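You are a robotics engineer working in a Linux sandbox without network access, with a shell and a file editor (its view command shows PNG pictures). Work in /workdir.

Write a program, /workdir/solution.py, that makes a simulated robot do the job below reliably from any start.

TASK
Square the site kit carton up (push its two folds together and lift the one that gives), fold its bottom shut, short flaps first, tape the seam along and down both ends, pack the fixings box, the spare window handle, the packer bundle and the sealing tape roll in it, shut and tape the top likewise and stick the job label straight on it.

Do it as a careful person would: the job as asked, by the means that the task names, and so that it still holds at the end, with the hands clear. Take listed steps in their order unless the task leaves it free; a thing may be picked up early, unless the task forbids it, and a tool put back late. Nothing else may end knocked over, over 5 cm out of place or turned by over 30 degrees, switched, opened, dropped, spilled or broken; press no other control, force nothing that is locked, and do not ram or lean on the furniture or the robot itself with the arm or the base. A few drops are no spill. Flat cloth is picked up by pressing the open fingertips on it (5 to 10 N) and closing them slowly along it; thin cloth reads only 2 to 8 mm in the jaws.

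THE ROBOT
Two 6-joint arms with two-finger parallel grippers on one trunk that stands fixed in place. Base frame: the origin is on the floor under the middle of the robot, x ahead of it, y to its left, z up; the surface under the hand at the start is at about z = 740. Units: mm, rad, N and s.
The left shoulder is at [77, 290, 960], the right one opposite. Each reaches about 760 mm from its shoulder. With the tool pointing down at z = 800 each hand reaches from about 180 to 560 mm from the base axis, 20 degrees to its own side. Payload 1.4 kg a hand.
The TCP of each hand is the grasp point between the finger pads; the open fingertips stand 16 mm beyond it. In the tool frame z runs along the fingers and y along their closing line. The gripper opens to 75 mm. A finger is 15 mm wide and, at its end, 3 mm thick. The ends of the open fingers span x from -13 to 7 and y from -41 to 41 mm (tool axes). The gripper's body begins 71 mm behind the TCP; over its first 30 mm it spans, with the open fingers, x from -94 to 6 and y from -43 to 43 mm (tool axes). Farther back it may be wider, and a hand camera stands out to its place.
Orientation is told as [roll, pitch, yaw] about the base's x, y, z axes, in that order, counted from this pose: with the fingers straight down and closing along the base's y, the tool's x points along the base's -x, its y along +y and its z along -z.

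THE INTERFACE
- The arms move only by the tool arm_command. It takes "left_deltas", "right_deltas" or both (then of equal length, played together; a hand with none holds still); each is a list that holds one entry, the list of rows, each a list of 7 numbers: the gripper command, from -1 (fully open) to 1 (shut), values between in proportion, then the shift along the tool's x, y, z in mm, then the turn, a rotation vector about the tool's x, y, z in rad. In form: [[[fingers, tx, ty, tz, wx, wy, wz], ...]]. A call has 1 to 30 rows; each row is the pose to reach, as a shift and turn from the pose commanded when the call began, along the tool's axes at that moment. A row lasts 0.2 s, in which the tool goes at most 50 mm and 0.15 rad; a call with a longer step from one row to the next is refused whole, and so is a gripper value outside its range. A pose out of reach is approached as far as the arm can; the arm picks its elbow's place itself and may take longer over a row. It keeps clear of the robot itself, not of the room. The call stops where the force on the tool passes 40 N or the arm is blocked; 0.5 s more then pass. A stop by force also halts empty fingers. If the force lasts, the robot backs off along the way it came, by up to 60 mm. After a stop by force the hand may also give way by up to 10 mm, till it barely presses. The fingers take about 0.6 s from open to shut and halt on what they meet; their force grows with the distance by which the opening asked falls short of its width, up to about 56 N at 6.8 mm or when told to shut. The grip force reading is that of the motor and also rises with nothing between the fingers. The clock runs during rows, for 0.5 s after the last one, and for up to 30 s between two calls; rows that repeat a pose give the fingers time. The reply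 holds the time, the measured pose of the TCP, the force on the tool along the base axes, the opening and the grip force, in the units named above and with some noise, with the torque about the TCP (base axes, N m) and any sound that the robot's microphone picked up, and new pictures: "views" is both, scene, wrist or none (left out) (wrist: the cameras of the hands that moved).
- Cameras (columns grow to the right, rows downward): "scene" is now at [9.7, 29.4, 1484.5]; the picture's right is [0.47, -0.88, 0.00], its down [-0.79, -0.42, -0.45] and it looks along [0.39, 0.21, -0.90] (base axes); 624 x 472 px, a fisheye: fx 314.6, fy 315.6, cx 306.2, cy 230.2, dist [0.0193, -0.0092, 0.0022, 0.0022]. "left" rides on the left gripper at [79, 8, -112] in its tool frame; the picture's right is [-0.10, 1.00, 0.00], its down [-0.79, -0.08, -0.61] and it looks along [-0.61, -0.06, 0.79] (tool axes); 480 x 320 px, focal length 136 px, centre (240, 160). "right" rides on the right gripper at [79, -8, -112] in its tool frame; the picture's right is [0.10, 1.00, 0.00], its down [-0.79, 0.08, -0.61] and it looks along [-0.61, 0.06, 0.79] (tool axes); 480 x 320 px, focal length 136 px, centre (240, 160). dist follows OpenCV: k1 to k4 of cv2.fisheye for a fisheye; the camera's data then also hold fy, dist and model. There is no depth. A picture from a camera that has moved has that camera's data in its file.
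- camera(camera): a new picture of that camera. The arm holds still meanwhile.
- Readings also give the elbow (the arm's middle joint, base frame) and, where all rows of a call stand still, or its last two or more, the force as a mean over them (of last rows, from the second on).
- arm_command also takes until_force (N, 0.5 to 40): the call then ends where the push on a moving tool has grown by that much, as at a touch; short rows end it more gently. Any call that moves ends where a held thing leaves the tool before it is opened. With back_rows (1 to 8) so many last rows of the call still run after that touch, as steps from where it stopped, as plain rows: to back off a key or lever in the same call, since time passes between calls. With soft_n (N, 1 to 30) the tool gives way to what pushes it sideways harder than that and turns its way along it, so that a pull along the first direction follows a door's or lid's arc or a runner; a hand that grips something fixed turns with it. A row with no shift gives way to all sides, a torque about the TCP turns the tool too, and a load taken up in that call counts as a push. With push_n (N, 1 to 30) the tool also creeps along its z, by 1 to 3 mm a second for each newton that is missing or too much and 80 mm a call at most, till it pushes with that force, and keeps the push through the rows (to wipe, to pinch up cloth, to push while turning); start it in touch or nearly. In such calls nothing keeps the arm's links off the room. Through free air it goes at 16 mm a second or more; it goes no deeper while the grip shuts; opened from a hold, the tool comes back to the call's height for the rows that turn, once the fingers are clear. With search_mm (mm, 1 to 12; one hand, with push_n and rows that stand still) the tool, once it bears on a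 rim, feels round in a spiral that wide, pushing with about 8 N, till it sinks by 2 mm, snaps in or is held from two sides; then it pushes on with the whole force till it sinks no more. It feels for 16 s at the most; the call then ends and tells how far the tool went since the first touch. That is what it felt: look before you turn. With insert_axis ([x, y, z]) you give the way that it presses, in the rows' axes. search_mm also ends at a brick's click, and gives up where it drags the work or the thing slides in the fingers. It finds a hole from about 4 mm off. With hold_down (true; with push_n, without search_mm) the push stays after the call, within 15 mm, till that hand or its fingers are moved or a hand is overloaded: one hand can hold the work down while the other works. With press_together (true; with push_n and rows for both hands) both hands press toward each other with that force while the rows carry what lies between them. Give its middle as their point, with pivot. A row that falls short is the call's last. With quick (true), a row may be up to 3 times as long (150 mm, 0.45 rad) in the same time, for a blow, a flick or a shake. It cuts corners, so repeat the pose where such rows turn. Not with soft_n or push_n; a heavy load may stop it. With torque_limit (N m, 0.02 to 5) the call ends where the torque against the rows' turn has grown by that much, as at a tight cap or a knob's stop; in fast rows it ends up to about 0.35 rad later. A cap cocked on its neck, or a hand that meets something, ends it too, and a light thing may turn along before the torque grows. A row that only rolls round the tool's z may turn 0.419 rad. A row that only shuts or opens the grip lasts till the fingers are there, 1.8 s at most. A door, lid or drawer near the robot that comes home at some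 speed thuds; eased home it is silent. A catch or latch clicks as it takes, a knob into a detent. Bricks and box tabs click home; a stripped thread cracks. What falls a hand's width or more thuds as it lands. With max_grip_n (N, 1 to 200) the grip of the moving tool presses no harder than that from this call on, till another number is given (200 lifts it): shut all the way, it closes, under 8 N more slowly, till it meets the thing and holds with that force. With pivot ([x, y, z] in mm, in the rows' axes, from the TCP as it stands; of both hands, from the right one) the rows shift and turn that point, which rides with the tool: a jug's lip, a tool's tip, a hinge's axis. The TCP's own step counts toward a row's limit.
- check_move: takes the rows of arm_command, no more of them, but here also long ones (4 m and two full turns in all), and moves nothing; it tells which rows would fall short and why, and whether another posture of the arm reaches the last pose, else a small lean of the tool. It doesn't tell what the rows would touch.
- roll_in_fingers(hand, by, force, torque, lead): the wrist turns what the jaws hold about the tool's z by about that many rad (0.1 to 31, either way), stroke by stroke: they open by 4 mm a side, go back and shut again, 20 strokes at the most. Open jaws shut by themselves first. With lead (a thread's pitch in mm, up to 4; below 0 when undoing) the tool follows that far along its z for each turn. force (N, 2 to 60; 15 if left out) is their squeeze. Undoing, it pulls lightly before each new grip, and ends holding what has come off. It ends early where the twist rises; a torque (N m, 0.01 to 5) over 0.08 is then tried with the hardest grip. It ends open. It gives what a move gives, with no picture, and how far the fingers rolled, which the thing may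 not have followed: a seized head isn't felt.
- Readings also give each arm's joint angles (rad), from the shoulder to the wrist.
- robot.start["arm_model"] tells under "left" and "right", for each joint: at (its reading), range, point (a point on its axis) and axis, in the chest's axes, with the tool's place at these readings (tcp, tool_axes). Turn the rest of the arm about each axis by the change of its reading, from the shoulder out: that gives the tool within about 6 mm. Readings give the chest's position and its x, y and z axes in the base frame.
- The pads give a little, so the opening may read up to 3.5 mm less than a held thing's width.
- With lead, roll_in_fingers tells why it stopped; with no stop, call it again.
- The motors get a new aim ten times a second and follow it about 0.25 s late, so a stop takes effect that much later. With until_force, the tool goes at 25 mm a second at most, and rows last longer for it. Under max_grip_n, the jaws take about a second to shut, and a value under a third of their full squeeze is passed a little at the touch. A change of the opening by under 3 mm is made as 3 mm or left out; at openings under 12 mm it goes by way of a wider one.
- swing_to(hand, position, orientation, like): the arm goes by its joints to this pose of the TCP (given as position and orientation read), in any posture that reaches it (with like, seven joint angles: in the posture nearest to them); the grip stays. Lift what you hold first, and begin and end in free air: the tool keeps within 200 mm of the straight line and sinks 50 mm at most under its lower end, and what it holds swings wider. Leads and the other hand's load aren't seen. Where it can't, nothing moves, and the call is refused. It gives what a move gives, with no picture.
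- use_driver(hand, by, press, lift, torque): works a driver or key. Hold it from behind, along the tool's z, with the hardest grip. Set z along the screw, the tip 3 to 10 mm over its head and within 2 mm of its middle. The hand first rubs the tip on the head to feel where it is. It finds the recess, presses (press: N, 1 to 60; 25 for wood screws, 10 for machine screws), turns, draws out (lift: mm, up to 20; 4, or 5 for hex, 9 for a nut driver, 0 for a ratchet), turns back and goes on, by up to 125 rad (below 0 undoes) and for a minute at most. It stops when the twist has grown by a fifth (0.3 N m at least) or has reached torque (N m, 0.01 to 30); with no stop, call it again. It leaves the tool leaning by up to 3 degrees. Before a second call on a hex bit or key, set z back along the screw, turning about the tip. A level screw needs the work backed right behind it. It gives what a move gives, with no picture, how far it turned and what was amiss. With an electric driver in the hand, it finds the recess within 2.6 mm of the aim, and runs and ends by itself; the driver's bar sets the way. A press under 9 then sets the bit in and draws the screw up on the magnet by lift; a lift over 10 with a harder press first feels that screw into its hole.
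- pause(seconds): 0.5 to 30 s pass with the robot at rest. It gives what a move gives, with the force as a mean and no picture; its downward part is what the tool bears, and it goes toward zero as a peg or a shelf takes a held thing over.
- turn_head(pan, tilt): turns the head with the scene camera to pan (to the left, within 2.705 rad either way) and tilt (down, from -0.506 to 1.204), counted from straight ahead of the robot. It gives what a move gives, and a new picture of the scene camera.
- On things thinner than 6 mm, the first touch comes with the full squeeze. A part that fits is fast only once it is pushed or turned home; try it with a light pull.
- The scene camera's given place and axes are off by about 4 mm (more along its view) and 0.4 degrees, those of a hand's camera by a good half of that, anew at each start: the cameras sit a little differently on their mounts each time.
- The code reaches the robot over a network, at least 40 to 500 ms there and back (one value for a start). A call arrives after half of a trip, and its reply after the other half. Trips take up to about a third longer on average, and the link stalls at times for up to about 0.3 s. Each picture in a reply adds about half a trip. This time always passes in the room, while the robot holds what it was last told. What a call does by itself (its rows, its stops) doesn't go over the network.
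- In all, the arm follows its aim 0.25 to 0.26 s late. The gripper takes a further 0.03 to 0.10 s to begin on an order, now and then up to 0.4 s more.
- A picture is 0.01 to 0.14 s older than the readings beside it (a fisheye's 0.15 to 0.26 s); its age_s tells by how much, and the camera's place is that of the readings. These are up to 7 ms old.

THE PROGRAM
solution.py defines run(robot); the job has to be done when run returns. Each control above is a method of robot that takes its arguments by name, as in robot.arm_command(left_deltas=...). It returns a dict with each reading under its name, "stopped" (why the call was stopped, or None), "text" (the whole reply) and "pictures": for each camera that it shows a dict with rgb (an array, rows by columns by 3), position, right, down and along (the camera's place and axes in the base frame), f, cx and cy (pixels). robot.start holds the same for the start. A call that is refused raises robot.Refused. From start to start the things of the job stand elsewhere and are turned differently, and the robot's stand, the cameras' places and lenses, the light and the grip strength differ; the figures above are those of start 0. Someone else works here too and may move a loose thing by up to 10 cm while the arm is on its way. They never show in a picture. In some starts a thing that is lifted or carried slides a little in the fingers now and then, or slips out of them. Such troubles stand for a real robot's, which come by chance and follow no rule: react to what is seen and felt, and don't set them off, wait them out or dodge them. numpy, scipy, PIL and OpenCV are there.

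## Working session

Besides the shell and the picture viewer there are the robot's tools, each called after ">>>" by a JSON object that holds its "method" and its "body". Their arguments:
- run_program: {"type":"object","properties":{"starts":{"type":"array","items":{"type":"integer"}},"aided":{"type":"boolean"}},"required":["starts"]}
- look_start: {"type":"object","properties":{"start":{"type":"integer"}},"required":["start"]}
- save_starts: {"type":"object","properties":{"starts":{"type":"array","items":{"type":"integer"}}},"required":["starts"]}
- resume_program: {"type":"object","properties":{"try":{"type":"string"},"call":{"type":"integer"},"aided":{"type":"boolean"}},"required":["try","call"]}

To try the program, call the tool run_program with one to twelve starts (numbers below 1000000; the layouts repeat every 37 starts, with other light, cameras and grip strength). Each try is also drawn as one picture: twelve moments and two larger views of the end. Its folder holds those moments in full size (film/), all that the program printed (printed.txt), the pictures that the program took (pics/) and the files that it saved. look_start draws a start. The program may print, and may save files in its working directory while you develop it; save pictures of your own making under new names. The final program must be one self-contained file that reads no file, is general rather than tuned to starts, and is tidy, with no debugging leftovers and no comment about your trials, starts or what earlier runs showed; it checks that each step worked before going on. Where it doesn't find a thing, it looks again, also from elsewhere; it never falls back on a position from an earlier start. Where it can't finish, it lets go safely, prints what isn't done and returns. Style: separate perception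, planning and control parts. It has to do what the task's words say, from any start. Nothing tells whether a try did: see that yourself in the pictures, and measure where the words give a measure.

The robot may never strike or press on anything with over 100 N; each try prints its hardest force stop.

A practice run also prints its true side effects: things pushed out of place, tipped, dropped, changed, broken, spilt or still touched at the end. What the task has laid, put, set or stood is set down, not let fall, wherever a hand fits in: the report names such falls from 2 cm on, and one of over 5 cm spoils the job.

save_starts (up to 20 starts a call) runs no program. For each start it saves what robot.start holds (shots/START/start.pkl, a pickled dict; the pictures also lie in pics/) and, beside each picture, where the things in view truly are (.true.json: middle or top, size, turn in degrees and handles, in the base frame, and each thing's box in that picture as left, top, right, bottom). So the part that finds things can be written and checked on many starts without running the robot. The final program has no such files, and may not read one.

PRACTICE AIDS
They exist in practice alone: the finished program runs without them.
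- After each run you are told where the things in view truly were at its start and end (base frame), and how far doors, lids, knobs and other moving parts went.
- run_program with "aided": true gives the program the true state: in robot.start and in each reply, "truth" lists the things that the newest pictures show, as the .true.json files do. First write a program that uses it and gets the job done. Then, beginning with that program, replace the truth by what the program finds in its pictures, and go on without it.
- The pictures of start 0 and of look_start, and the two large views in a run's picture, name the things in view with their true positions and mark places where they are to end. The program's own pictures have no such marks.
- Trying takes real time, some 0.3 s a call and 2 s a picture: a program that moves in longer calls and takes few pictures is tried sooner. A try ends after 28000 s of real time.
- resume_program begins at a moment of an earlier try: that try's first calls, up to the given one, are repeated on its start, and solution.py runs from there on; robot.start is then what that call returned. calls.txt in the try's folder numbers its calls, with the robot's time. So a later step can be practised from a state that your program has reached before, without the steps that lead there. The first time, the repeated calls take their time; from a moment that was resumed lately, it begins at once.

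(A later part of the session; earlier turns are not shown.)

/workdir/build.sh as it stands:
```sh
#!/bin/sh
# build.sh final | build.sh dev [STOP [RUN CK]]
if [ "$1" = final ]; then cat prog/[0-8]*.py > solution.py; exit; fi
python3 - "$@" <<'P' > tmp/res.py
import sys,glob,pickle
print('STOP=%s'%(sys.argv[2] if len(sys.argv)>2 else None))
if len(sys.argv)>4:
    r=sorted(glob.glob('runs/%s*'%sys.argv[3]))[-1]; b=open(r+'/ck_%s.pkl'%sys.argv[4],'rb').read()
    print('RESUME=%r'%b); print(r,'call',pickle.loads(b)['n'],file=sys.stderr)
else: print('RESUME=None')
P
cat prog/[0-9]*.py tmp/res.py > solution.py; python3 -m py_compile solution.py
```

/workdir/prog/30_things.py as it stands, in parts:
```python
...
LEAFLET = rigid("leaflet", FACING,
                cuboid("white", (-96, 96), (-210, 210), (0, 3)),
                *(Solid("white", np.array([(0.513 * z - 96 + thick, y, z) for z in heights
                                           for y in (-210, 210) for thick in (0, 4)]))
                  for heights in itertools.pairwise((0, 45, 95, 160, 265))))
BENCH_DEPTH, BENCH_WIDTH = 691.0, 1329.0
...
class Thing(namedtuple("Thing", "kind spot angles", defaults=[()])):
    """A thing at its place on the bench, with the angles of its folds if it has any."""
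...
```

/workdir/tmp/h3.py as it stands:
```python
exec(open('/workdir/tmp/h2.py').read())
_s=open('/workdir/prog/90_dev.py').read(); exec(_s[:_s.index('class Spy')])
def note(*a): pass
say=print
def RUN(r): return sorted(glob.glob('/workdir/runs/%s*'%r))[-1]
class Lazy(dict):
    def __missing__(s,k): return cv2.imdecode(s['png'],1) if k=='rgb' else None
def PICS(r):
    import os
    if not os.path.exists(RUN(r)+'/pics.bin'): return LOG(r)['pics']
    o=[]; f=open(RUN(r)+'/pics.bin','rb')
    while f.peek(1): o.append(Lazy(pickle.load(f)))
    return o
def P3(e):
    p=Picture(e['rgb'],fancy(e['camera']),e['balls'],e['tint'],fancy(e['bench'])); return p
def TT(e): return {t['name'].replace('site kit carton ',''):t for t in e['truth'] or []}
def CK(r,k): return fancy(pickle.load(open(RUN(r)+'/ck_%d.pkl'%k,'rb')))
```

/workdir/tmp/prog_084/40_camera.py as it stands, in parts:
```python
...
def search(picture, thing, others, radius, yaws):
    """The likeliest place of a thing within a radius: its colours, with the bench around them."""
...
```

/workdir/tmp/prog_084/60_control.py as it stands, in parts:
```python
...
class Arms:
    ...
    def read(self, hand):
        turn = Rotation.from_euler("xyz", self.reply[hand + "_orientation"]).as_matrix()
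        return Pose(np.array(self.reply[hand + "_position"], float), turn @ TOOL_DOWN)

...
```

```bash
cd /workdir; OMP_NUM_THREADS=1 python3 tmp/pl.py > tmp/pl.out; grep -E "FAIL|LEFT" tmp/pl.out | cut -c1-400; grep -c . tmp/pl.out; grep -E "!!" tmp/pl.out | grep -oE "^ ?[0-9]+|[A-Z] ?(>[^ ]* *[^ ]* *[^ ]* )*!![0-9.]+" | tr '\n' ' ' | cut -c1-1500
cat > tmp/t6.py <<'E'
exec(open('/workdir/tmp/h3.py').read())
# leaflet search with the strips against what the runs found
for d in sorted(glob.glob('runs/084*')):
    r=d[5:]; j=CK(r,0)['job']; e=PICS(r)[1]; p=P3(e); b=j['bench']
    back = Thing(LEAFLET, b.spot._replace(x=b.spot.x + BENCH_DEPTH / 3))
    print(r,np.round(search(p, back, [], 250, LEAFLET.yaws)[0].spot),np.round(j['things']['leaflet'].spot))
E
python3 tmp/t6.py; ./build.sh dev
```

```text
37
 8 T >F360,-160,-19(1.0) !!0.5 E >H375,  80,-12(0.5) !!0.5 S >390,  80,-24(1.1) T >420, 100,-24(0.5) !!0.4 11 T >F422,-100,-19(5.4) !!0.5 13 T >F426,  20,-24(5.2) !!0.5 15 T >F426,   0,-24(5.2) !!0.5 17 T >F428,   0,-24(4.9) !!0.5 33 T >F424,  20,-24(3.5) !!0.5 
084_start411 [ 827. -205.    0.] [ 827. -205.    0.]
084_start412 [ 745. -238.    0.] [ 745. -238.    0.]
084_start415 [ 820. -376.    0.] [ 820. -376.    0.]
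084_start419 [ 851. -277.    0.] [ 855. -277.    0.]
084_start426 [ 757. -162.    6.] [ 757. -162.    6.]
084_start428 [ 784. -117.    0.] [ 784. -117.    6.]
084_start431 [ 824. -251.    0.] [ 824. -251.    0.]
084_start435 [ 791. -393.    6.] [ 791. -397.    6.]
084_start436 [ 826. -255.    0.] [ 826. -255.    0.]
084_start438 [ 796. -182.   -6.] [ 796. -182.   -6.]
084_start439 [ 873. -344.    0.] [ 873. -344.    0.]
084_start442 [ 773. -285.    0.] [ 773. -285.    0.]
```

>>> {"method": "run_program", "body": {"starts": [452,456,471,473,445,449,458,463,464,470,480,453]}}

```text
start 452: the program ran to its end; ended at 1582 s after 626 calls; force stops 0; side effects: none; picture: runs/087_start452/film.png
truly, at the start (base frame, mm): site kit carton middle [397.0, -279.0, 742.0], turned -66.0 degrees; fixings box middle [409.0, -76.0, 756.0], turned -4.0 degrees; site kit carton inside top [359.0, -296.0, 818.0], turned -66.0 degrees; spare window handle middle [449.0, 60.0, 749.0], turned 95.0 degrees; packer bundle middle [594.0, 82.0, 752.0], turned -109.0 degrees; sealing tape roll middle [363.0, 79.0, 750.0], turned -78.0 degrees; job label middle [550.0, -71.0, 815.0], turned -103.0 degrees; site kit carton front bottom flap middle [318.0, -314.0, 742.0], turned to 0.0 degrees (shut 90.0, open 0.0); site kit carton left bottom flap middle [308.0, -280.0, 748.0], turned to 0.0 degrees (shut 90.0, open 0.0); site kit carton back bottom flap middle [379.0, -451.0, 751.0], turned to 0.0 degrees (shut 90.0, open 0.0); site kit carton left wall middle [383.0, -247.0, 748.0], turned to 2.0 degrees (shut 90.0, open 0.0); site kit carton back wall middle [458.0, -416.0, 751.0], turned to 178.0 degrees (shut 90.0, open 0.0); site kit carton left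 top flap middle [459.0, -214.0, 748.0], turned to 0.0 degrees (shut 90.0, open 0.0); site kit carton front top flap middle [477.0, -244.0, 742.0], turned to 0.0 degrees (shut 90.0, open 0.0); site kit carton back top flap middle [537.0, -382.0, 751.0], turned to 0.0 degrees (shut 90.0, open 0.0); label feeder middle [575.0, -76.0, 777.0], turned -103.0 degrees
truly, at the end (base frame, mm): site kit carton middle [360.0, 5.0, 790.0], turned 157.0 degrees; fixings box middle [372.0, 54.0, 763.0], turned -22.0 degrees; site kit carton inside top [390.0, 76.0, 748.0], turned 157.0 degrees; spare window handle middle [379.0, 113.0, 756.0], turned -22.0 degrees; packer bundle middle [443.0, 101.0, 759.0], turned 158.0 degrees; sealing tape roll middle [383.0, 56.0, 789.0], turned -98.0 degrees; job label middle [550.0, -71.0, 815.0], turned -103.0 degrees; red tape gun middle [363.0, -694.0, 769.0], turned 23.0 degrees
truly, parts that move: site kit carton front bottom flap turns from 90 (shut) to 0 (open) degrees: 0 at the start, 0 to 90.3 on the way, 90.1 at the end; site kit carton left bottom flap turns from 90 (shut) to 0 (open) degrees: 0 at the start, 0 to 146.3 on the way, 89.7 at the end; site kit carton back bottom flap turns from 90 (shut) to 0 (open) degrees: 0 at the start, -10.5 to 90.3 on the way, 90 at the end; site kit carton left wall turns from 90 (shut) to 0 (open) degrees: 2 at the start, 2 to 135 on the way, 87.5 at the end; site kit carton back wall turns from 90 (shut) to 0 (open) degrees: 178 at the start, 45 to 178 on the way, 92.5 at the end; site kit carton left top flap turns from 90 (shut) to 0 (open) degrees: 0 at the start, 0 to 0.1 on the way, 0 at the end; site kit carton front top flap turns from 90 (shut) to 0 (open) degrees: 0 at the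 start, 0 to 5.4 on the way, 1 at the end; site kit carton back top flap turns from 90 (shut) to 0 (open) degrees: 0 at the start, -0.7 to 3.3 on the way, -0.2 at the end
#620 TROUBLE the left hand finds no free way
#622 TROUBLE the left hand finds no free way
#624 TROUBLE the left hand finds no free way
#626 TROUBLE the left hand finds no free way
#626 FAILED in 12 fold the top short flaps Trouble('the left hand finds no free way')
  File "solution.py", line 3044, in attempt

start 456: the program ran to its end; ended at 2386 s after 1035 calls; force stops 1, the hardest at 40 N; side effects: none; picture: runs/087_start456/film.png
truly, at the start (base frame, mm): site kit carton middle [463.0, -283.0, 742.0], turned -80.0 degrees; fixings box middle [353.0, -49.0, 756.0], turned 21.0 degrees; site kit carton inside top [422.0, -291.0, 818.0], turned -80.0 degrees; spare window handle middle [605.0, 141.0, 749.0], turned 126.0 degrees; packer bundle middle [340.0, 84.0, 752.0], turned 73.0 degrees; sealing tape roll middle [458.0, 164.0, 750.0], turned 55.0 degrees; job label middle [617.0, -18.0, 815.0], turned -89.0 degrees; site kit carton left bottom flap middle [376.0, -264.0, 748.0], turned to 0.0 degrees (shut 90.0, open 0.0); site kit carton front bottom flap middle [378.0, -299.0, 742.0], turned to 0.0 degrees (shut 90.0, open 0.0); site kit carton left wall middle [457.0, -249.0, 748.0], turned to 2.0 degrees (shut 90.0, open 0.0); site kit carton back bottom flap middle [405.0, -446.0, 751.0], turned to 0.0 degrees (shut 90.0, open 0.0); site kit carton back wall middle [490.0, -431.0, 751.0], turned to 178.0 degrees (shut 90.0, open 0.0); site kit carton left top flap middle [538.0, -234.0, 748.0], turned to 0.0 degrees (shut 90.0, open 0.0); site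 kit carton front top flap middle [548.0, -268.0, 742.0], turned to 0.0 degrees (shut 90.0, open 0.0); site kit carton back top flap middle [575.0, -415.0, 751.0], turned to 0.0 degrees (shut 90.0, open 0.0); red tape gun middle [456.0, -649.0, 769.0], turned 13.0 degrees
truly, at the end (base frame, mm): site kit carton middle [403.0, 15.0, 790.0], turned 168.0 degrees; fixings box middle [408.0, 66.0, 763.0], turned -9.0 degrees; site kit carton inside top [419.0, 90.0, 748.0], turned 168.0 degrees; sealing tape roll middle [420.0, 70.0, 789.0], turned 45.0 degrees; job label middle [431.0, 128.0, 841.0], turned -101.0 degrees; red tape gun middle [437.0, -631.0, 769.0], turned 1.0 degrees
truly, parts that move: site kit carton left bottom flap turns from 90 (shut) to 0 (open) degrees: 0 at the start, 0 to 146.1 on the way, 89.7 at the end; site kit carton front bottom flap turns from 90 (shut) to 0 (open) degrees: 0 at the start, -0.3 to 90.3 on the way, 90 at the end; site kit carton left wall turns from 90 (shut) to 0 (open) degrees: 2 at the start, 2 to 135 on the way, 87.5 at the end; site kit carton back bottom flap turns from 90 (shut) to 0 (open) degrees: 0 at the start, -9.8 to 90 on the way, 90 at the end; site kit carton back wall turns from 90 (shut) to 0 (open) degrees: 178 at the start, 45 to 178 on the way, 90.6 at the end; site kit carton left top flap turns from 90 (shut) to 0 (open) degrees: 0 at the start, 0 to 144.2 on the way, 89.7 at the end; site kit carton front top flap turns from 90 (shut) to 0 (open) degrees: 0 at the start, 0 to 90.3 on the way, 90 at the end; site kit carton back top flap turns from 90 (shut) to 0 (open) degrees: 0 at the start, -0.3 to 89.4 on the way, 89.1 at the end
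#134 TROUBLE the window handle is not in the jaws
#188 TROUBLE stopped in row 8 (right hand): the force on the tool passed its limit at 40 N (the readings are from after the stop); the commanded pose is now the measured one
#1035 ended after 18 put the tape gun back

start 471: the program ran to its end; ended at 2225 s after 984 calls; force stops 0; side effects: none; picture: runs/087_start471/film.png
truly, at the start (base frame, mm): site kit carton middle [430.0, -275.0, 742.0], turned -90.0 degrees; fixings box middle [316.0, -111.0, 756.0], turned -159.0 degrees; site kit carton inside top [388.0, -275.0, 818.0], turned -90.0 degrees; spare window handle middle [496.0, -62.0, 749.0], turned -76.0 degrees; packer bundle middle [561.0, 93.0, 752.0], turned -19.0 degrees; sealing tape roll middle [442.0, 109.0, 750.0], turned -108.0 degrees; job label middle [610.0, -20.0, 815.0], turned -90.0 degrees; site kit carton left bottom flap middle [348.0, -240.0, 748.0], turned to 0.0 degrees (shut 90.0, open 0.0); site kit carton front bottom flap middle [344.0, -275.0, 742.0], turned to 0.0 degrees (shut 90.0, open 0.0); site kit carton left wall middle [430.0, -240.0, 748.0], turned to 2.0 degrees (shut 90.0, open 0.0); site kit carton back bottom flap middle [344.0, -425.0, 751.0], turned to 0.0 degrees (shut 90.0, open 0.0); site kit carton back wall middle [430.0, -425.0, 751.0], turned to 178.0 degrees (shut 90.0, open 0.0); site kit carton left top flap middle [512.0, -240.0, 748.0], turned to 0.0 degrees (shut 90.0, open 0.0); site kit carton front top flap middle [516.0, -275.0, 742.0], turned to 0.0 degrees (shut 90.0, open 0.0); site kit carton back top flap middle [516.0, -425.0, 751.0], turned to 0.0 degrees (shut 90.0, open 0.0)
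truly, at the end (base frame, mm): site kit carton middle [401.0, 16.0, 790.0], turned 168.0 degrees; site kit carton inside top [418.0, 91.0, 748.0], turned 168.0 degrees; sealing tape roll middle [418.0, 71.0, 789.0], turned -116.0 degrees; job label middle [426.0, 127.0, 841.0], turned -105.0 degrees; red tape gun middle [455.0, -673.0, 769.0], turned 5.0 degrees
truly, parts that move: site kit carton left bottom flap turns from 90 (shut) to 0 (open) degrees: 0 at the start, 0 to 146.8 on the way, 89.7 at the end; site kit carton front bottom flap turns from 90 (shut) to 0 (open) degrees: 0 at the start, -1.7 to 90.3 on the way, 90 at the end; site kit carton left wall turns from 90 (shut) to 0 (open) degrees: 2 at the start, 2 to 135 on the way, 87.4 at the end; site kit carton back bottom flap turns from 90 (shut) to 0 (open) degrees: 0 at the start, -7.5 to 90.1 on the way, 90 at the end; site kit carton back wall turns from 90 (shut) to 0 (open) degrees: 178 at the start, 45 to 178 on the way, 90.5 at the end; site kit carton left top flap turns from 90 (shut) to 0 (open) degrees: 0 at the start, 0 to 144.2 on the way, 89.7 at the end; site kit carton front top flap turns from 90 (shut) to 0 (open) degrees: 0 at the start, 0 to 90.3 on the way, 90 at the end; site kit carton back top flap turns from 90 (shut) to 0 (open) degrees: 0 at the start, -0.5 to 89.6 on the way, 89.5 at the end
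#66 TROUBLE the window handle is not in the jaws
#748 TROUBLE stopped in row 5 (right hand): the held thing left the tool; the commanded pose is now the measured one
#984 ended after 18 put the tape gun back

start 473: the program ran to its end; ended at 2033 s after 896 calls; force stops 0; side effects: none; picture: runs/087_start473/film.png
truly, at the start (base frame, mm): site kit carton middle [410.0, -272.0, 742.0], turned -107.0 degrees; fixings box middle [479.0, -46.0, 756.0], turned -129.0 degrees; site kit carton inside top [370.0, -260.0, 818.0], turned -107.0 degrees; spare window handle middle [545.0, 111.0, 749.0], turned 95.0 degrees; packer bundle middle [376.0, 198.0, 752.0], turned -55.0 degrees; sealing tape roll middle [390.0, 93.0, 750.0], turned 63.0 degrees; job label middle [601.0, -63.0, 815.0], turned -71.0 degrees; site kit carton left bottom flap middle [342.0, -214.0, 748.0], turned to 0.0 degrees (shut 90.0, open 0.0); site kit carton front bottom flap middle [328.0, -246.0, 742.0], turned to 0.0 degrees (shut 90.0, open 0.0); site kit carton left wall middle [420.0, -239.0, 748.0], turned to 2.0 degrees (shut 90.0, open 0.0); site kit carton back bottom flap middle [283.0, -389.0, 751.0], turned to 0.0 degrees (shut 90.0, open 0.0); site kit carton left top flap middle [499.0, -263.0, 748.0], turned to 0.0 degrees (shut 90.0, open 0.0); site kit carton back wall middle [365.0, -415.0, 751.0], turned to 178.0 degrees (shut 90.0, open 0.0); site kit carton back top flap middle [448.0, -441.0, 751.0], turned to 0.0 degrees (shut 90.0, open 0.0); label feeder middle [625.0, -54.0, 777.0], turned -71.0 degrees
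truly, at the end (base frame, mm): site kit carton middle [401.0, 8.0, 790.0], turned 166.0 degrees; sealing tape roll middle [402.0, 43.0, 789.0], turned 40.0 degrees; job label middle [432.0, 121.0, 841.0], turned -105.0 degrees; red tape gun middle [429.0, -652.0, 769.0], turned 15.0 degrees
truly, parts that move: site kit carton left bottom flap turns from 90 (shut) to 0 (open) degrees: 0 at the start, 0 to 148.5 on the way, 89.7 at the end; site kit carton front bottom flap turns from 90 (shut) to 0 (open) degrees: 0 at the start, -1 to 90.3 on the way, 90 at the end; site kit carton left wall turns from 90 (shut) to 0 (open) degrees: 2 at the start, 2 to 135 on the way, 87.5 at the end; site kit carton back bottom flap turns from 90 (shut) to 0 (open) degrees: 0 at the start, -7.5 to 90.3 on the way, 90 at the end; site kit carton left top flap turns from 90 (shut) to 0 (open) degrees: 0 at the start, -6.1 to 144.2 on the way, 89.7 at the end; site kit carton back wall turns from 90 (shut) to 0 (open) degrees: 178 at the start, 45 to 178 on the way, 90.5 at the end; site kit carton back top flap turns from 90 (shut) to 0 (open) degrees: 0 at the start, -0.7 to 89.9 on the way, 89.8 at the end; site kit carton front top flap turns from 90 (shut) to 0 (open) degrees: 0 at the start, 0 to 90.3 on the way, 90.1 at the end
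#896 ended after 18 put the tape gun back

start 445: the program ran to its end; ended at 1523 s after 554 calls; force stops 0; side effects: site gun is still touched; site carton left bottom is still touched; picture: runs/087_start445/film.png
truly, at the start (base frame, mm): fixings box middle [315.0, 66.0, 756.0], turned 29.0 degrees; site kit carton inside top [439.0, -61.0, 818.0], turned -103.0 degrees; spare window handle middle [502.0, 311.0, 749.0], turned 83.0 degrees; packer bundle middle [262.0, 224.0, 752.0], turned 74.0 degrees; sealing tape roll middle [438.0, 157.0, 750.0], turned 148.0 degrees; job label middle [602.0, 171.0, 815.0], turned -109.0 degrees; site kit carton front bottom flap middle [396.0, -51.0, 742.0], turned to 0.0 degrees (shut 90.0, open 0.0); site kit carton back bottom flap middle [362.0, -196.0, 751.0], turned to 0.0 degrees (shut 90.0, open 0.0); site kit carton left bottom flap middle [408.0, -17.0, 748.0], turned to 0.0 degrees (shut 90.0, open 0.0); site kit carton back wall middle [446.0, -216.0, 751.0], turned to 178.0 degrees (shut 90.0, open 0.0); site kit carton left wall middle [488.0, -36.0, 748.0], turned to 2.0 degrees (shut 90.0, open 0.0); site kit carton left top flap middle [569.0, -55.0, 748.0], turned to 0.0 degrees (shut 90.0, open 0.0); site kit carton back top flap middle [530.0, -236.0, 751.0], turned to 0.0 degrees (shut 90.0, open 0.0)
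truly, at the end (base frame, mm): site kit carton middle [342.0, -61.0, 864.0], turned -24.0 degrees; fixings box middle [299.0, 400.0, 756.0], turned 12.0 degrees; spare window handle middle [298.0, 353.0, 749.0], turned 26.0 degrees; packer bundle middle [424.0, 414.0, 752.0], turned -171.0 degrees; sealing tape roll middle [518.0, 399.0, 750.0], turned 154.0 degrees; job label middle [602.0, 171.0, 815.0], turned -109.0 degrees; site kit carton left bottom flap middle [305.0, 37.0, 894.0], turned to 111.6 degrees (shut 90.0, open 0.0); red tape gun middle [507.0, -144.0, 1048.0], turned -1.0 degrees; site kit carton back wall middle [409.0, 77.0, 864.0], turned to 92.4 degrees (shut 90.0, open 0.0); site kit carton left wall middle [273.0, 53.0, 864.0], turned to 87.6 degrees (shut 90.0, open 0.0); site kit carton back top flap middle [409.0, 77.0, 778.0], turned to 0.5 degrees (shut 90.0, open 0.0); site kit carton front top flap middle [342.0, -61.0, 778.0], turned to 0.6 degrees (shut 90.0, open 0.0); site kit carton right bottom flap middle [444.0, -21.0, 908.0], turned to 90.6 degrees (shut 90.0, open 0.0); site kit carton left top flap middle [274.0, 53.0, 782.0], turned to 0.7 degrees (shut 90.0, open 0.0); site kit carton back bottom flap middle [405.0, 66.0, 948.0], turned to 18.1 degrees (shut 90.0, open 0.0); site kit carton front bottom flap middle [342.0, -62.0, 950.0], turned to -1.3 degrees (shut 90.0, open 0.0)
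truly, parts that move: site kit carton front bottom flap turns from 90 (shut) to 0 (open) degrees: 0 at the start, -1.3 to 1.2 on the way, -1.3 at the end; site kit carton back bottom flap turns from 90 (shut) to 0 (open) degrees: 0 at the start, -7.5 to 46.9 on the way, 18.1 at the end; site kit carton left bottom flap turns from 90 (shut) to 0 (open) degrees: 0 at the start, -0.7 to 146.9 on the way, 111.6 at the end; site kit carton back wall turns from 90 (shut) to 0 (open) degrees: 178 at the start, 45 to 178 on the way, 92.4 at the end; site kit carton left wall turns from 90 (shut) to 0 (open) degrees: 2 at the start, 2 to 135 on the way, 87.6 at the end; site kit carton left top flap turns from 90 (shut) to 0 (open) degrees: 0 at the start, 0 to 0.7 on the way, 0.7 at the end; site kit carton back top flap turns from 90 (shut) to 0 (open) degrees: 0 at the start, -0.2 to 5.3 on the way, 0.5 at the end; site kit carton front top flap turns from 90 (shut) to 0 (open) degrees: 0 at the start, 0 to 4.4 on the way, 0.6 at the end
#325 TROUBLE the carton has been moved
#381 TROUBLE the right hand feels nothing where it should
#465 TROUBLE the right hand feels nothing where it should
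#554 TROUBLE the right hand feels nothing where it should
#554 FAILED in 6 tape the bottom Trouble('the right hand feels nothing where it should')
  File "solution.py", line 3044, in attempt

start 449: the program ran to its end; ended at 2086 s after 974 calls; force stops 0; side effects: none; picture: runs/087_start449/film.png
truly, at the start (base frame, mm): site kit carton middle [382.0, -248.0, 742.0], turned -77.0 degrees; fixings box middle [411.0, -39.0, 756.0], turned 141.0 degrees; site kit carton inside top [341.0, -257.0, 818.0], turned -77.0 degrees; spare window handle middle [551.0, -175.0, 749.0], turned 98.0 degrees; packer bundle middle [267.0, 79.0, 752.0], turned -84.0 degrees; sealing tape roll middle [445.0, 68.0, 750.0], turned 118.0 degrees; job label middle [581.0, 73.0, 815.0], turned -110.0 degrees; site kit carton left bottom flap middle [294.0, -232.0, 748.0], turned to 0.0 degrees (shut 90.0, open 0.0); site kit carton front bottom flap middle [298.0, -267.0, 742.0], turned to 0.0 degrees (shut 90.0, open 0.0); site kit carton left wall middle [374.0, -214.0, 748.0], turned to 2.0 degrees (shut 90.0, open 0.0); site kit carton back bottom flap middle [331.0, -413.0, 751.0], turned to 0.0 degrees (shut 90.0, open 0.0); site kit carton back wall middle [415.0, -394.0, 751.0], turned to 178.0 degrees (shut 90.0, open 0.0); site kit carton left top flap middle [454.0, -195.0, 748.0], turned to 0.0 degrees (shut 90.0, open 0.0); site kit carton front top flap middle [466.0, -229.0, 742.0], turned to 0.0 degrees (shut 90.0, open 0.0); site kit carton back top flap middle [499.0, -375.0, 751.0], turned to 0.0 degrees (shut 90.0, open 0.0)
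truly, at the end (base frame, mm): site kit carton middle [381.0, -125.0, 790.0], turned 157.0 degrees; sealing tape roll middle [407.0, -72.0, 789.0], turned 16.0 degrees; job label middle [425.0, -25.0, 840.0], turned -116.0 degrees
truly, parts that move: site kit carton left bottom flap turns from 90 (shut) to 0 (open) degrees: 0 at the start, 0 to 150.6 on the way, 89.7 at the end; site kit carton front bottom flap turns from 90 (shut) to 0 (open) degrees: 0 at the start, -1.6 to 90.4 on the way, 90 at the end; site kit carton left wall turns from 90 (shut) to 0 (open) degrees: 2 at the start, 2 to 135 on the way, 88.7 at the end; site kit carton back bottom flap turns from 90 (shut) to 0 (open) degrees: 0 at the start, -8.3 to 90.1 on the way, 90 at the end; site kit carton back wall turns from 90 (shut) to 0 (open) degrees: 178 at the start, 45 to 178 on the way, 91.1 at the end; site kit carton left top flap turns from 90 (shut) to 0 (open) degrees: 0 at the start, -1.3 to 140.4 on the way, 87.7 at the end; site kit carton front top flap turns from 90 (shut) to 0 (open) degrees: 0 at the start, 0 to 90.4 on the way, 90.1 at the end; site kit carton back top flap turns from 90 (shut) to 0 (open) degrees: 0 at the start, -1.1 to 89.9 on the way, 89.9 at the end
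#974 ended after 18 put the tape gun back

start 458: the program ran to its end; ended at 2141 s after 945 calls; force stops 0; side effects: none; picture: runs/087_start458/film.png
truly, at the start (base frame, mm): site kit carton middle [392.0, -208.0, 742.0], turned -88.0 degrees; fixings box middle [288.0, 57.0, 756.0], turned 165.0 degrees; site kit carton inside top [350.0, -210.0, 818.0], turned -88.0 degrees; spare window handle middle [444.0, 104.0, 749.0], turned 49.0 degrees; packer bundle middle [366.0, 273.0, 752.0], turned 38.0 degrees; sealing tape roll middle [319.0, 155.0, 750.0], turned 68.0 degrees; job label middle [563.0, 73.0, 815.0], turned -97.0 degrees; site kit carton back wall middle [398.0, -358.0, 751.0], turned to 178.0 degrees (shut 90.0, open 0.0); site kit carton back bottom flap middle [312.0, -361.0, 751.0], turned to 0.0 degrees (shut 90.0, open 0.0); site kit carton front bottom flap middle [306.0, -211.0, 742.0], turned to 0.0 degrees (shut 90.0, open 0.0); site kit carton left wall middle [391.0, -173.0, 748.0], turned to 2.0 degrees (shut 90.0, open 0.0); site kit carton left bottom flap middle [309.0, -176.0, 748.0], turned to 0.0 degrees (shut 90.0, open 0.0); site kit carton back top flap middle [484.0, -355.0, 751.0], turned to 0.0 degrees (shut 90.0, open 0.0); site kit carton front top flap middle [479.0, -205.0, 742.0], turned to 0.0 degrees (shut 90.0, open 0.0); site kit carton left top flap middle [473.0, -170.0, 748.0], turned to 0.0 degrees (shut 90.0, open 0.0); leaflet middle [754.0, -275.0, 873.0], turned -84.0 degrees
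truly, at the end (base frame, mm): site kit carton middle [409.0, -134.0, 790.0], turned 158.0 degrees; sealing tape roll middle [432.0, -83.0, 789.0], turned 48.0 degrees; job label middle [450.0, -32.0, 840.0], turned -114.0 degrees; red tape gun middle [420.0, -627.0, 769.0], turned 1.0 degrees
truly, parts that move: site kit carton back wall turns from 90 (shut) to 0 (open) degrees: 178 at the start, 45 to 178 on the way, 90.2 at the end; site kit carton back bottom flap turns from 90 (shut) to 0 (open) degrees: 0 at the start, -9.4 to 90 on the way, 90 at the end; site kit carton front bottom flap turns from 90 (shut) to 0 (open) degrees: 0 at the start, -3 to 90.3 on the way, 90 at the end; site kit carton left wall turns from 90 (shut) to 0 (open) degrees: 2 at the start, 2 to 135 on the way, 87.4 at the end; site kit carton left bottom flap turns from 90 (shut) to 0 (open) degrees: 0 at the start, 0 to 145.9 on the way, 89.7 at the end; site kit carton back top flap turns from 90 (shut) to 0 (open) degrees: 0 at the start, -0.3 to 89.6 on the way, 89.6 at the end; site kit carton front top flap turns from 90 (shut) to 0 (open) degrees: 0 at the start, -0.4 to 90.3 on the way, 90 at the end; site kit carton left top flap turns from 90 (shut) to 0 (open) degrees: 0 at the start, 0 to 139.1 on the way, 86.8 at the end
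#475 TROUBLE the fixings box has been moved
#945 ended after 18 put the tape gun back

start 463: the program ran to its end; ended at 2331 s after 1028 calls; force stops 0; side effects: none; picture: runs/087_start463/film.png
truly, at the start (base frame, mm): site kit carton middle [478.0, -128.0, 742.0], turned -83.0 degrees; fixings box middle [320.0, 32.0, 756.0], turned 101.0 degrees; site kit carton inside top [436.0, -133.0, 818.0], turned -83.0 degrees; spare window handle middle [341.0, 286.0, 749.0], turned -62.0 degrees; packer bundle middle [444.0, 168.0, 752.0], turned 90.0 degrees; sealing tape roll middle [317.0, 154.0, 750.0], turned 122.0 degrees; job label middle [583.0, 152.0, 815.0], turned -63.0 degrees; site kit carton left bottom flap middle [392.0, -104.0, 748.0], turned to 0.0 degrees (shut 90.0, open 0.0); site kit carton front bottom flap middle [393.0, -139.0, 742.0], turned to 0.0 degrees (shut 90.0, open 0.0); site kit carton left wall middle [474.0, -93.0, 748.0], turned to 2.0 degrees (shut 90.0, open 0.0); site kit carton back bottom flap middle [412.0, -288.0, 751.0], turned to 0.0 degrees (shut 90.0, open 0.0); site kit carton back wall middle [498.0, -276.0, 751.0], turned to 178.0 degrees (shut 90.0, open 0.0); site kit carton left top flap middle [555.0, -82.0, 748.0], turned to 0.0 degrees (shut 90.0, open 0.0); site kit carton back top flap middle [583.0, -265.0, 751.0], turned to 0.0 degrees (shut 90.0, open 0.0); red tape gun middle [415.0, -460.0, 769.0], turned -4.0 degrees
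truly, at the end (base frame, mm): sealing tape roll middle [453.0, -162.0, 789.0], turned 106.0 degrees; job label middle [475.0, -114.0, 840.0], turned -116.0 degrees; red tape gun middle [415.0, -462.0, 769.0], turned -3.0 degrees
truly, parts that move: site kit carton left bottom flap turns from 90 (shut) to 0 (open) degrees: 0 at the start, 0 to 144.2 on the way, 89.7 at the end; site kit carton front bottom flap turns from 90 (shut) to 0 (open) degrees: 0 at the start, -1.8 to 90.3 on the way, 90.1 at the end; site kit carton left wall turns from 90 (shut) to 0 (open) degrees: 2 at the start, 2 to 135 on the way, 88.3 at the end; site kit carton back bottom flap turns from 90 (shut) to 0 (open) degrees: 0 at the start, -8.3 to 90.2 on the way, 90 at the end; site kit carton back wall turns from 90 (shut) to 0 (open) degrees: 178 at the start, 45 to 178 on the way, 90.5 at the end; site kit carton left top flap turns from 90 (shut) to 0 (open) degrees: 0 at the start, -0.3 to 143.5 on the way, 87.2 at the end; site kit carton back top flap turns from 90 (shut) to 0 (open) degrees: 0 at the start, -0.3 to 89.8 on the way, 89.8 at the end; site kit carton front top flap turns from 90 (shut) to 0 (open) degrees: 0 at the start, -1.5 to 90.3 on the way, 90 at the end
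#44 TROUBLE stopped in row 7 (left hand): the held thing left the tool; the commanded pose is now the measured one
#250 TROUBLE the carton has been moved
#310 TROUBLE stopped in row 6 (right hand): the held thing left the tool; the commanded pose is now the measured one
#475 TROUBLE stopped in row 30 (right hand): the held thing left the tool; the commanded pose is now the measured one
#1028 ended after 18 put the tape gun back

start 464: the program ran to its end; ended at 2212 s after 944 calls; force stops 0; side effects: none; picture: runs/087_start464/film.png
truly, at the start (base frame, mm): fixings box middle [305.0, 65.0, 756.0], turned 4.0 degrees; site kit carton inside top [388.0, -150.0, 818.0], turned -91.0 degrees; spare window handle middle [461.0, 121.0, 749.0], turned -78.0 degrees; packer bundle middle [321.0, 136.0, 752.0], turned -8.0 degrees; sealing tape roll middle [362.0, 244.0, 750.0], turned -85.0 degrees; job label middle [560.0, 130.0, 815.0], turned -90.0 degrees; site kit carton left bottom flap middle [348.0, -114.0, 748.0], turned to 0.0 degrees (shut 90.0, open 0.0); site kit carton front bottom flap middle [344.0, -149.0, 742.0], turned to 0.0 degrees (shut 90.0, open 0.0); site kit carton left wall middle [431.0, -115.0, 748.0], turned to 2.0 degrees (shut 90.0, open 0.0); site kit carton back bottom flap middle [342.0, -299.0, 751.0], turned to 0.0 degrees (shut 90.0, open 0.0); site kit carton back wall middle [428.0, -300.0, 751.0], turned to 178.0 degrees (shut 90.0, open 0.0); site kit carton left top flap middle [513.0, -116.0, 748.0], turned to 0.0 degrees (shut 90.0, open 0.0); label feeder middle [586.0, 130.0, 777.0], turned -90.0 degrees; site kit carton back top flap middle [515.0, -301.0, 751.0], turned to 0.0 degrees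 (shut 90.0, open 0.0)
truly, at the end (base frame, mm): site kit carton middle [415.0, -118.0, 790.0], turned 158.0 degrees; fixings box middle [427.0, -70.0, 763.0], turned -20.0 degrees; sealing tape roll middle [441.0, -69.0, 789.0], turned -103.0 degrees; job label middle [456.0, -17.0, 841.0], turned -113.0 degrees; red tape gun middle [411.0, -536.0, 769.0], turned 10.0 degrees
truly, parts that move: site kit carton left bottom flap turns from 90 (shut) to 0 (open) degrees: 0 at the start, 0 to 144.5 on the way, 89.7 at the end; site kit carton front bottom flap turns from 90 (shut) to 0 (open) degrees: 0 at the start, -0.7 to 90.3 on the way, 90.1 at the end; site kit carton left wall turns from 90 (shut) to 0 (open) degrees: 2 at the start, 2 to 135 on the way, 88.3 at the end; site kit carton back bottom flap turns from 90 (shut) to 0 (open) degrees: 0 at the start, -7.6 to 90 on the way, 89.9 at the end; site kit carton back wall turns from 90 (shut) to 0 (open) degrees: 178 at the start, 45 to 178 on the way, 90.5 at the end; site kit carton left top flap turns from 90 (shut) to 0 (open) degrees: 0 at the start, -0.4 to 140.2 on the way, 89.7 at the end; site kit carton back top flap turns from 90 (shut) to 0 (open) degrees: 0 at the start, -0.5 to 89.2 on the way, 89.2 at the end; site kit carton front top flap turns from 90 (shut) to 0 (open) degrees: 0 at the start, -0.7 to 90.3 on the way, 90 at the end
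#425 TROUBLE stopped in row 4 (right hand): the held thing left the tool; the commanded pose is now the measured one
#517 TROUBLE stopped in row 1 (left hand): the held thing left the tool; the commanded pose is now the measured one
#944 ended after 18 put the tape gun back

start 470: the program ran to its end; ended at 2167 s after 978 calls; force stops 0; side effects: none; picture: runs/087_start470/film.png
truly, at the start (base frame, mm): site kit carton middle [351.0, -251.0, 742.0], turned -87.0 degrees; fixings box middle [439.0, 176.0, 756.0], turned 174.0 degrees; site kit carton inside top [309.0, -253.0, 818.0], turned -87.0 degrees; spare window handle middle [550.0, -176.0, 749.0], turned 18.0 degrees; packer bundle middle [347.0, 26.0, 752.0], turned -171.0 degrees; sealing tape roll middle [256.0, 152.0, 750.0], turned -27.0 degrees; job label middle [580.0, 52.0, 815.0], turned -72.0 degrees; site kit carton back wall middle [359.0, -401.0, 751.0], turned to 178.0 degrees (shut 90.0, open 0.0); site kit carton back bottom flap middle [273.0, -406.0, 751.0], turned to 0.0 degrees (shut 90.0, open 0.0); site kit carton front bottom flap middle [265.0, -256.0, 742.0], turned to 0.0 degrees (shut 90.0, open 0.0); site kit carton left wall middle [349.0, -216.0, 748.0], turned to 2.0 degrees (shut 90.0, open 0.0); site kit carton left bottom flap middle [267.0, -221.0, 748.0], turned to 0.0 degrees (shut 90.0, open 0.0); site kit carton back top flap middle [446.0, -396.0, 751.0], turned to 0.0 degrees (shut 90.0, open 0.0); site kit carton front top flap middle [437.0, -246.0, 742.0], turned to 0.0 degrees (shut 90.0, open 0.0); site kit carton left top flap middle [431.0, -211.0, 748.0], turned to 0.0 degrees (shut 90.0, open 0.0); label feeder middle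 [605.0, 61.0, 777.0], turned -72.0 degrees
truly, at the end (base frame, mm): sealing tape roll middle [449.0, -199.0, 789.0], turned -67.0 degrees; job label middle [445.0, -148.0, 841.0], turned -94.0 degrees
truly, parts that move: site kit carton back wall turns from 90 (shut) to 0 (open) degrees: 178 at the start, 45.5 to 178 on the way, 90.5 at the end; site kit carton back bottom flap turns from 90 (shut) to 0 (open) degrees: 0 at the start, -8.3 to 89.8 on the way, 89.7 at the end; site kit carton front bottom flap turns from 90 (shut) to 0 (open) degrees: 0 at the start, -2.7 to 90.3 on the way, 90 at the end; site kit carton left wall turns from 90 (shut) to 0 (open) degrees: 2 at the start, 2 to 134.5 on the way, 88.5 at the end; site kit carton left bottom flap turns from 90 (shut) to 0 (open) degrees: 0 at the start, 0 to 143.5 on the way, 89.7 at the end; site kit carton back top flap turns from 90 (shut) to 0 (open) degrees: 0 at the start, 0 to 89.5 on the way, 89.5 at the end; site kit carton front top flap turns from 90 (shut) to 0 (open) degrees: 0 at the start, -0.3 to 90.3 on the way, 90.1 at the end; site kit carton left top flap turns from 90 (shut) to 0 (open) degrees: 0 at the start, 0 to 143.8 on the way, 89.8 at the end
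#978 ended after 18 put the tape gun back

start 480: the program ran to its end; ended at 2023 s after 908 calls; force stops 0; side effects: none; picture: runs/087_start480/film.png
truly, at the start (base frame, mm): site kit carton middle [430.0, -73.0, 742.0], turned -75.0 degrees; fixings box middle [395.0, 102.0, 756.0], turned -2.0 degrees; site kit carton inside top [389.0, -84.0, 818.0], turned -75.0 degrees; spare window handle middle [598.0, 130.0, 749.0], turned -104.0 degrees; packer bundle middle [472.0, 272.0, 752.0], turned -78.0 degrees; sealing tape roll middle [393.0, 210.0, 750.0], turned -118.0 degrees; job label middle [702.0, 170.0, 815.0], turned -82.0 degrees; site kit carton front bottom flap middle [346.0, -95.0, 742.0], turned to 0.0 degrees (shut 90.0, open 0.0); site kit carton left bottom flap middle [341.0, -60.0, 748.0], turned to 0.0 degrees (shut 90.0, open 0.0); site kit carton back bottom flap middle [385.0, -240.0, 751.0], turned to 0.0 degrees (shut 90.0, open 0.0); site kit carton left wall middle [421.0, -39.0, 748.0], turned to 2.0 degrees (shut 90.0, open 0.0); site kit carton back wall middle [468.0, -218.0, 751.0], turned to 178.0 degrees (shut 90.0, open 0.0); site kit carton left top flap middle [500.0, -18.0, 748.0], turned to 0.0 degrees (shut 90.0, open 0.0); site kit carton back top flap middle [551.0, -196.0, 751.0], turned to 0.0 degrees (shut 90.0, open 0.0)
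truly, at the end (base frame, mm): site kit carton middle [397.0, -57.0, 790.0], turned 161.0 degrees; sealing tape roll middle [415.0, 0.0, 789.0], turned -135.0 degrees; job label middle [428.0, 48.0, 840.0], turned -110.0 degrees
truly, parts that move: site kit carton front bottom flap turns from 90 (shut) to 0 (open) degrees: 0 at the start, -1.1 to 90.3 on the way, 90.1 at the end; site kit carton left bottom flap turns from 90 (shut) to 0 (open) degrees: 0 at the start, 0 to 146.7 on the way, 89.7 at the end; site kit carton back bottom flap turns from 90 (shut) to 0 (open) degrees: 0 at the start, -8.5 to 89.8 on the way, 89.7 at the end; site kit carton left wall turns from 90 (shut) to 0 (open) degrees: 2 at the start, 2 to 135 on the way, 87.7 at the end; site kit carton back wall turns from 90 (shut) to 0 (open) degrees: 178 at the start, 45 to 178 on the way, 90.6 at the end; site kit carton left top flap turns from 90 (shut) to 0 (open) degrees: 0 at the start, 0 to 144.2 on the way, 90 at the end; site kit carton back top flap turns from 90 (shut) to 0 (open) degrees: 0 at the start, -0.3 to 89.8 on the way, 89.8 at the end; site kit carton front top flap turns from 90 (shut) to 0 (open) degrees: 0 at the start, -0.8 to 90.3 on the way, 90.1 at the end
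#908 ended after 18 put the tape gun back

start 453: the program ran to its end; ended at 1238 s after 522 calls; force stops 0; side effects: none; picture: runs/087_start453/film.png
truly, at the start (base frame, mm): fixings box middle [407.0, 90.0, 756.0], turned -100.0 degrees; site kit carton inside top [507.0, -156.0, 818.0], turned -129.0 degrees; spare window handle middle [600.0, -23.0, 749.0], turned 0.0 degrees; packer bundle middle [315.0, 175.0, 752.0], turned 73.0 degrees; sealing tape roll middle [403.0, 255.0, 750.0], turned -78.0 degrees; job label middle [556.0, 96.0, 815.0], turned -97.0 degrees; site kit carton back bottom flap middle [379.0, -245.0, 751.0], turned to 0.0 degrees (shut 90.0, open 0.0); site kit carton right bottom flap middle [360.0, -275.0, 744.0], turned to -0.0 degrees (shut 90.0, open 0.0); site kit carton front bottom flap middle [473.0, -128.0, 742.0], turned to 0.0 degrees (shut 90.0, open 0.0); site kit carton back wall middle [446.0, -299.0, 751.0], turned to 178.0 degrees (shut 90.0, open 0.0); site kit carton left bottom flap middle [498.0, -103.0, 748.0], turned to 0.0 degrees (shut 90.0, open 0.0); site kit carton left wall middle [562.0, -155.0, 748.0], turned to 2.0 degrees (shut 90.0, open 0.0); site kit carton back top flap middle [513.0, -353.0, 751.0], turned to 0.0 degrees (shut 90.0, open 0.0); label feeder middle [581.0, 93.0, 777.0], turned -97.0 degrees; site kit carton left top flap middle [626.0, -207.0, 748.0], turned to 0.0 degrees (shut 90.0, open 0.0)
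truly, at the end (base frame, mm): fixings box middle [361.0, -32.0, 763.0], turned -8.0 degrees; site kit carton inside top [374.0, -6.0, 748.0], turned 170.0 degrees; spare window handle middle [517.0, 398.0, 749.0], turned 2.0 degrees; packer bundle middle [318.0, 307.0, 752.0], turned -179.0 degrees; sealing tape roll middle [403.0, 255.0, 750.0], turned -78.0 degrees; job label middle [481.0, 357.0, 754.0], turned 152.0 degrees; red tape gun middle [442.0, -583.0, 769.0], turned 43.0 degrees
truly, parts that move: site kit carton back bottom flap turns from 90 (shut) to 0 (open) degrees: 0 at the start, -8.1 to 90.2 on the way, 90.1 at the end; site kit carton right bottom flap turns from 90 (shut) to 0 (open) degrees: -0 at the start, -0 to 149.6 on the way, 89.8 at the end; site kit carton front bottom flap turns from 90 (shut) to 0 (open) degrees: 0 at the start, -0.8 to 90.3 on the way, 90.1 at the end; site kit carton back wall turns from 90 (shut) to 0 (open) degrees: 178 at the start, 45 to 178 on the way, 92.5 at the end; site kit carton left bottom flap turns from 90 (shut) to 0 (open) degrees: 0 at the start, 0 to 146.3 on the way, 89.8 at the end; site kit carton left wall turns from 90 (shut) to 0 (open) degrees: 2 at the start, 2 to 135 on the way, 87.5 at the end; site kit carton back top flap turns from 90 (shut) to 0 (open) degrees: 0 at the start, -2.2 to 2.3 on the way, 1.5 at the end; site kit carton left top flap turns from 90 (shut) to 0 (open) degrees: 0 at the start, 0 to 5.4 on the way, 1.2 at the end
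#35 TROUBLE the fixings box has been moved
#513 TROUBLE no way is found to pack the window handle
#516 TROUBLE no way is found to pack the window handle
#519 TROUBLE no way is found to pack the window handle
#522 TROUBLE no way is found to pack the window handle
#522 FAILED in 9 pack the window handle Trouble('no way is found to pack the window handle')
  File "solution.py", line 3044, in attempt
```

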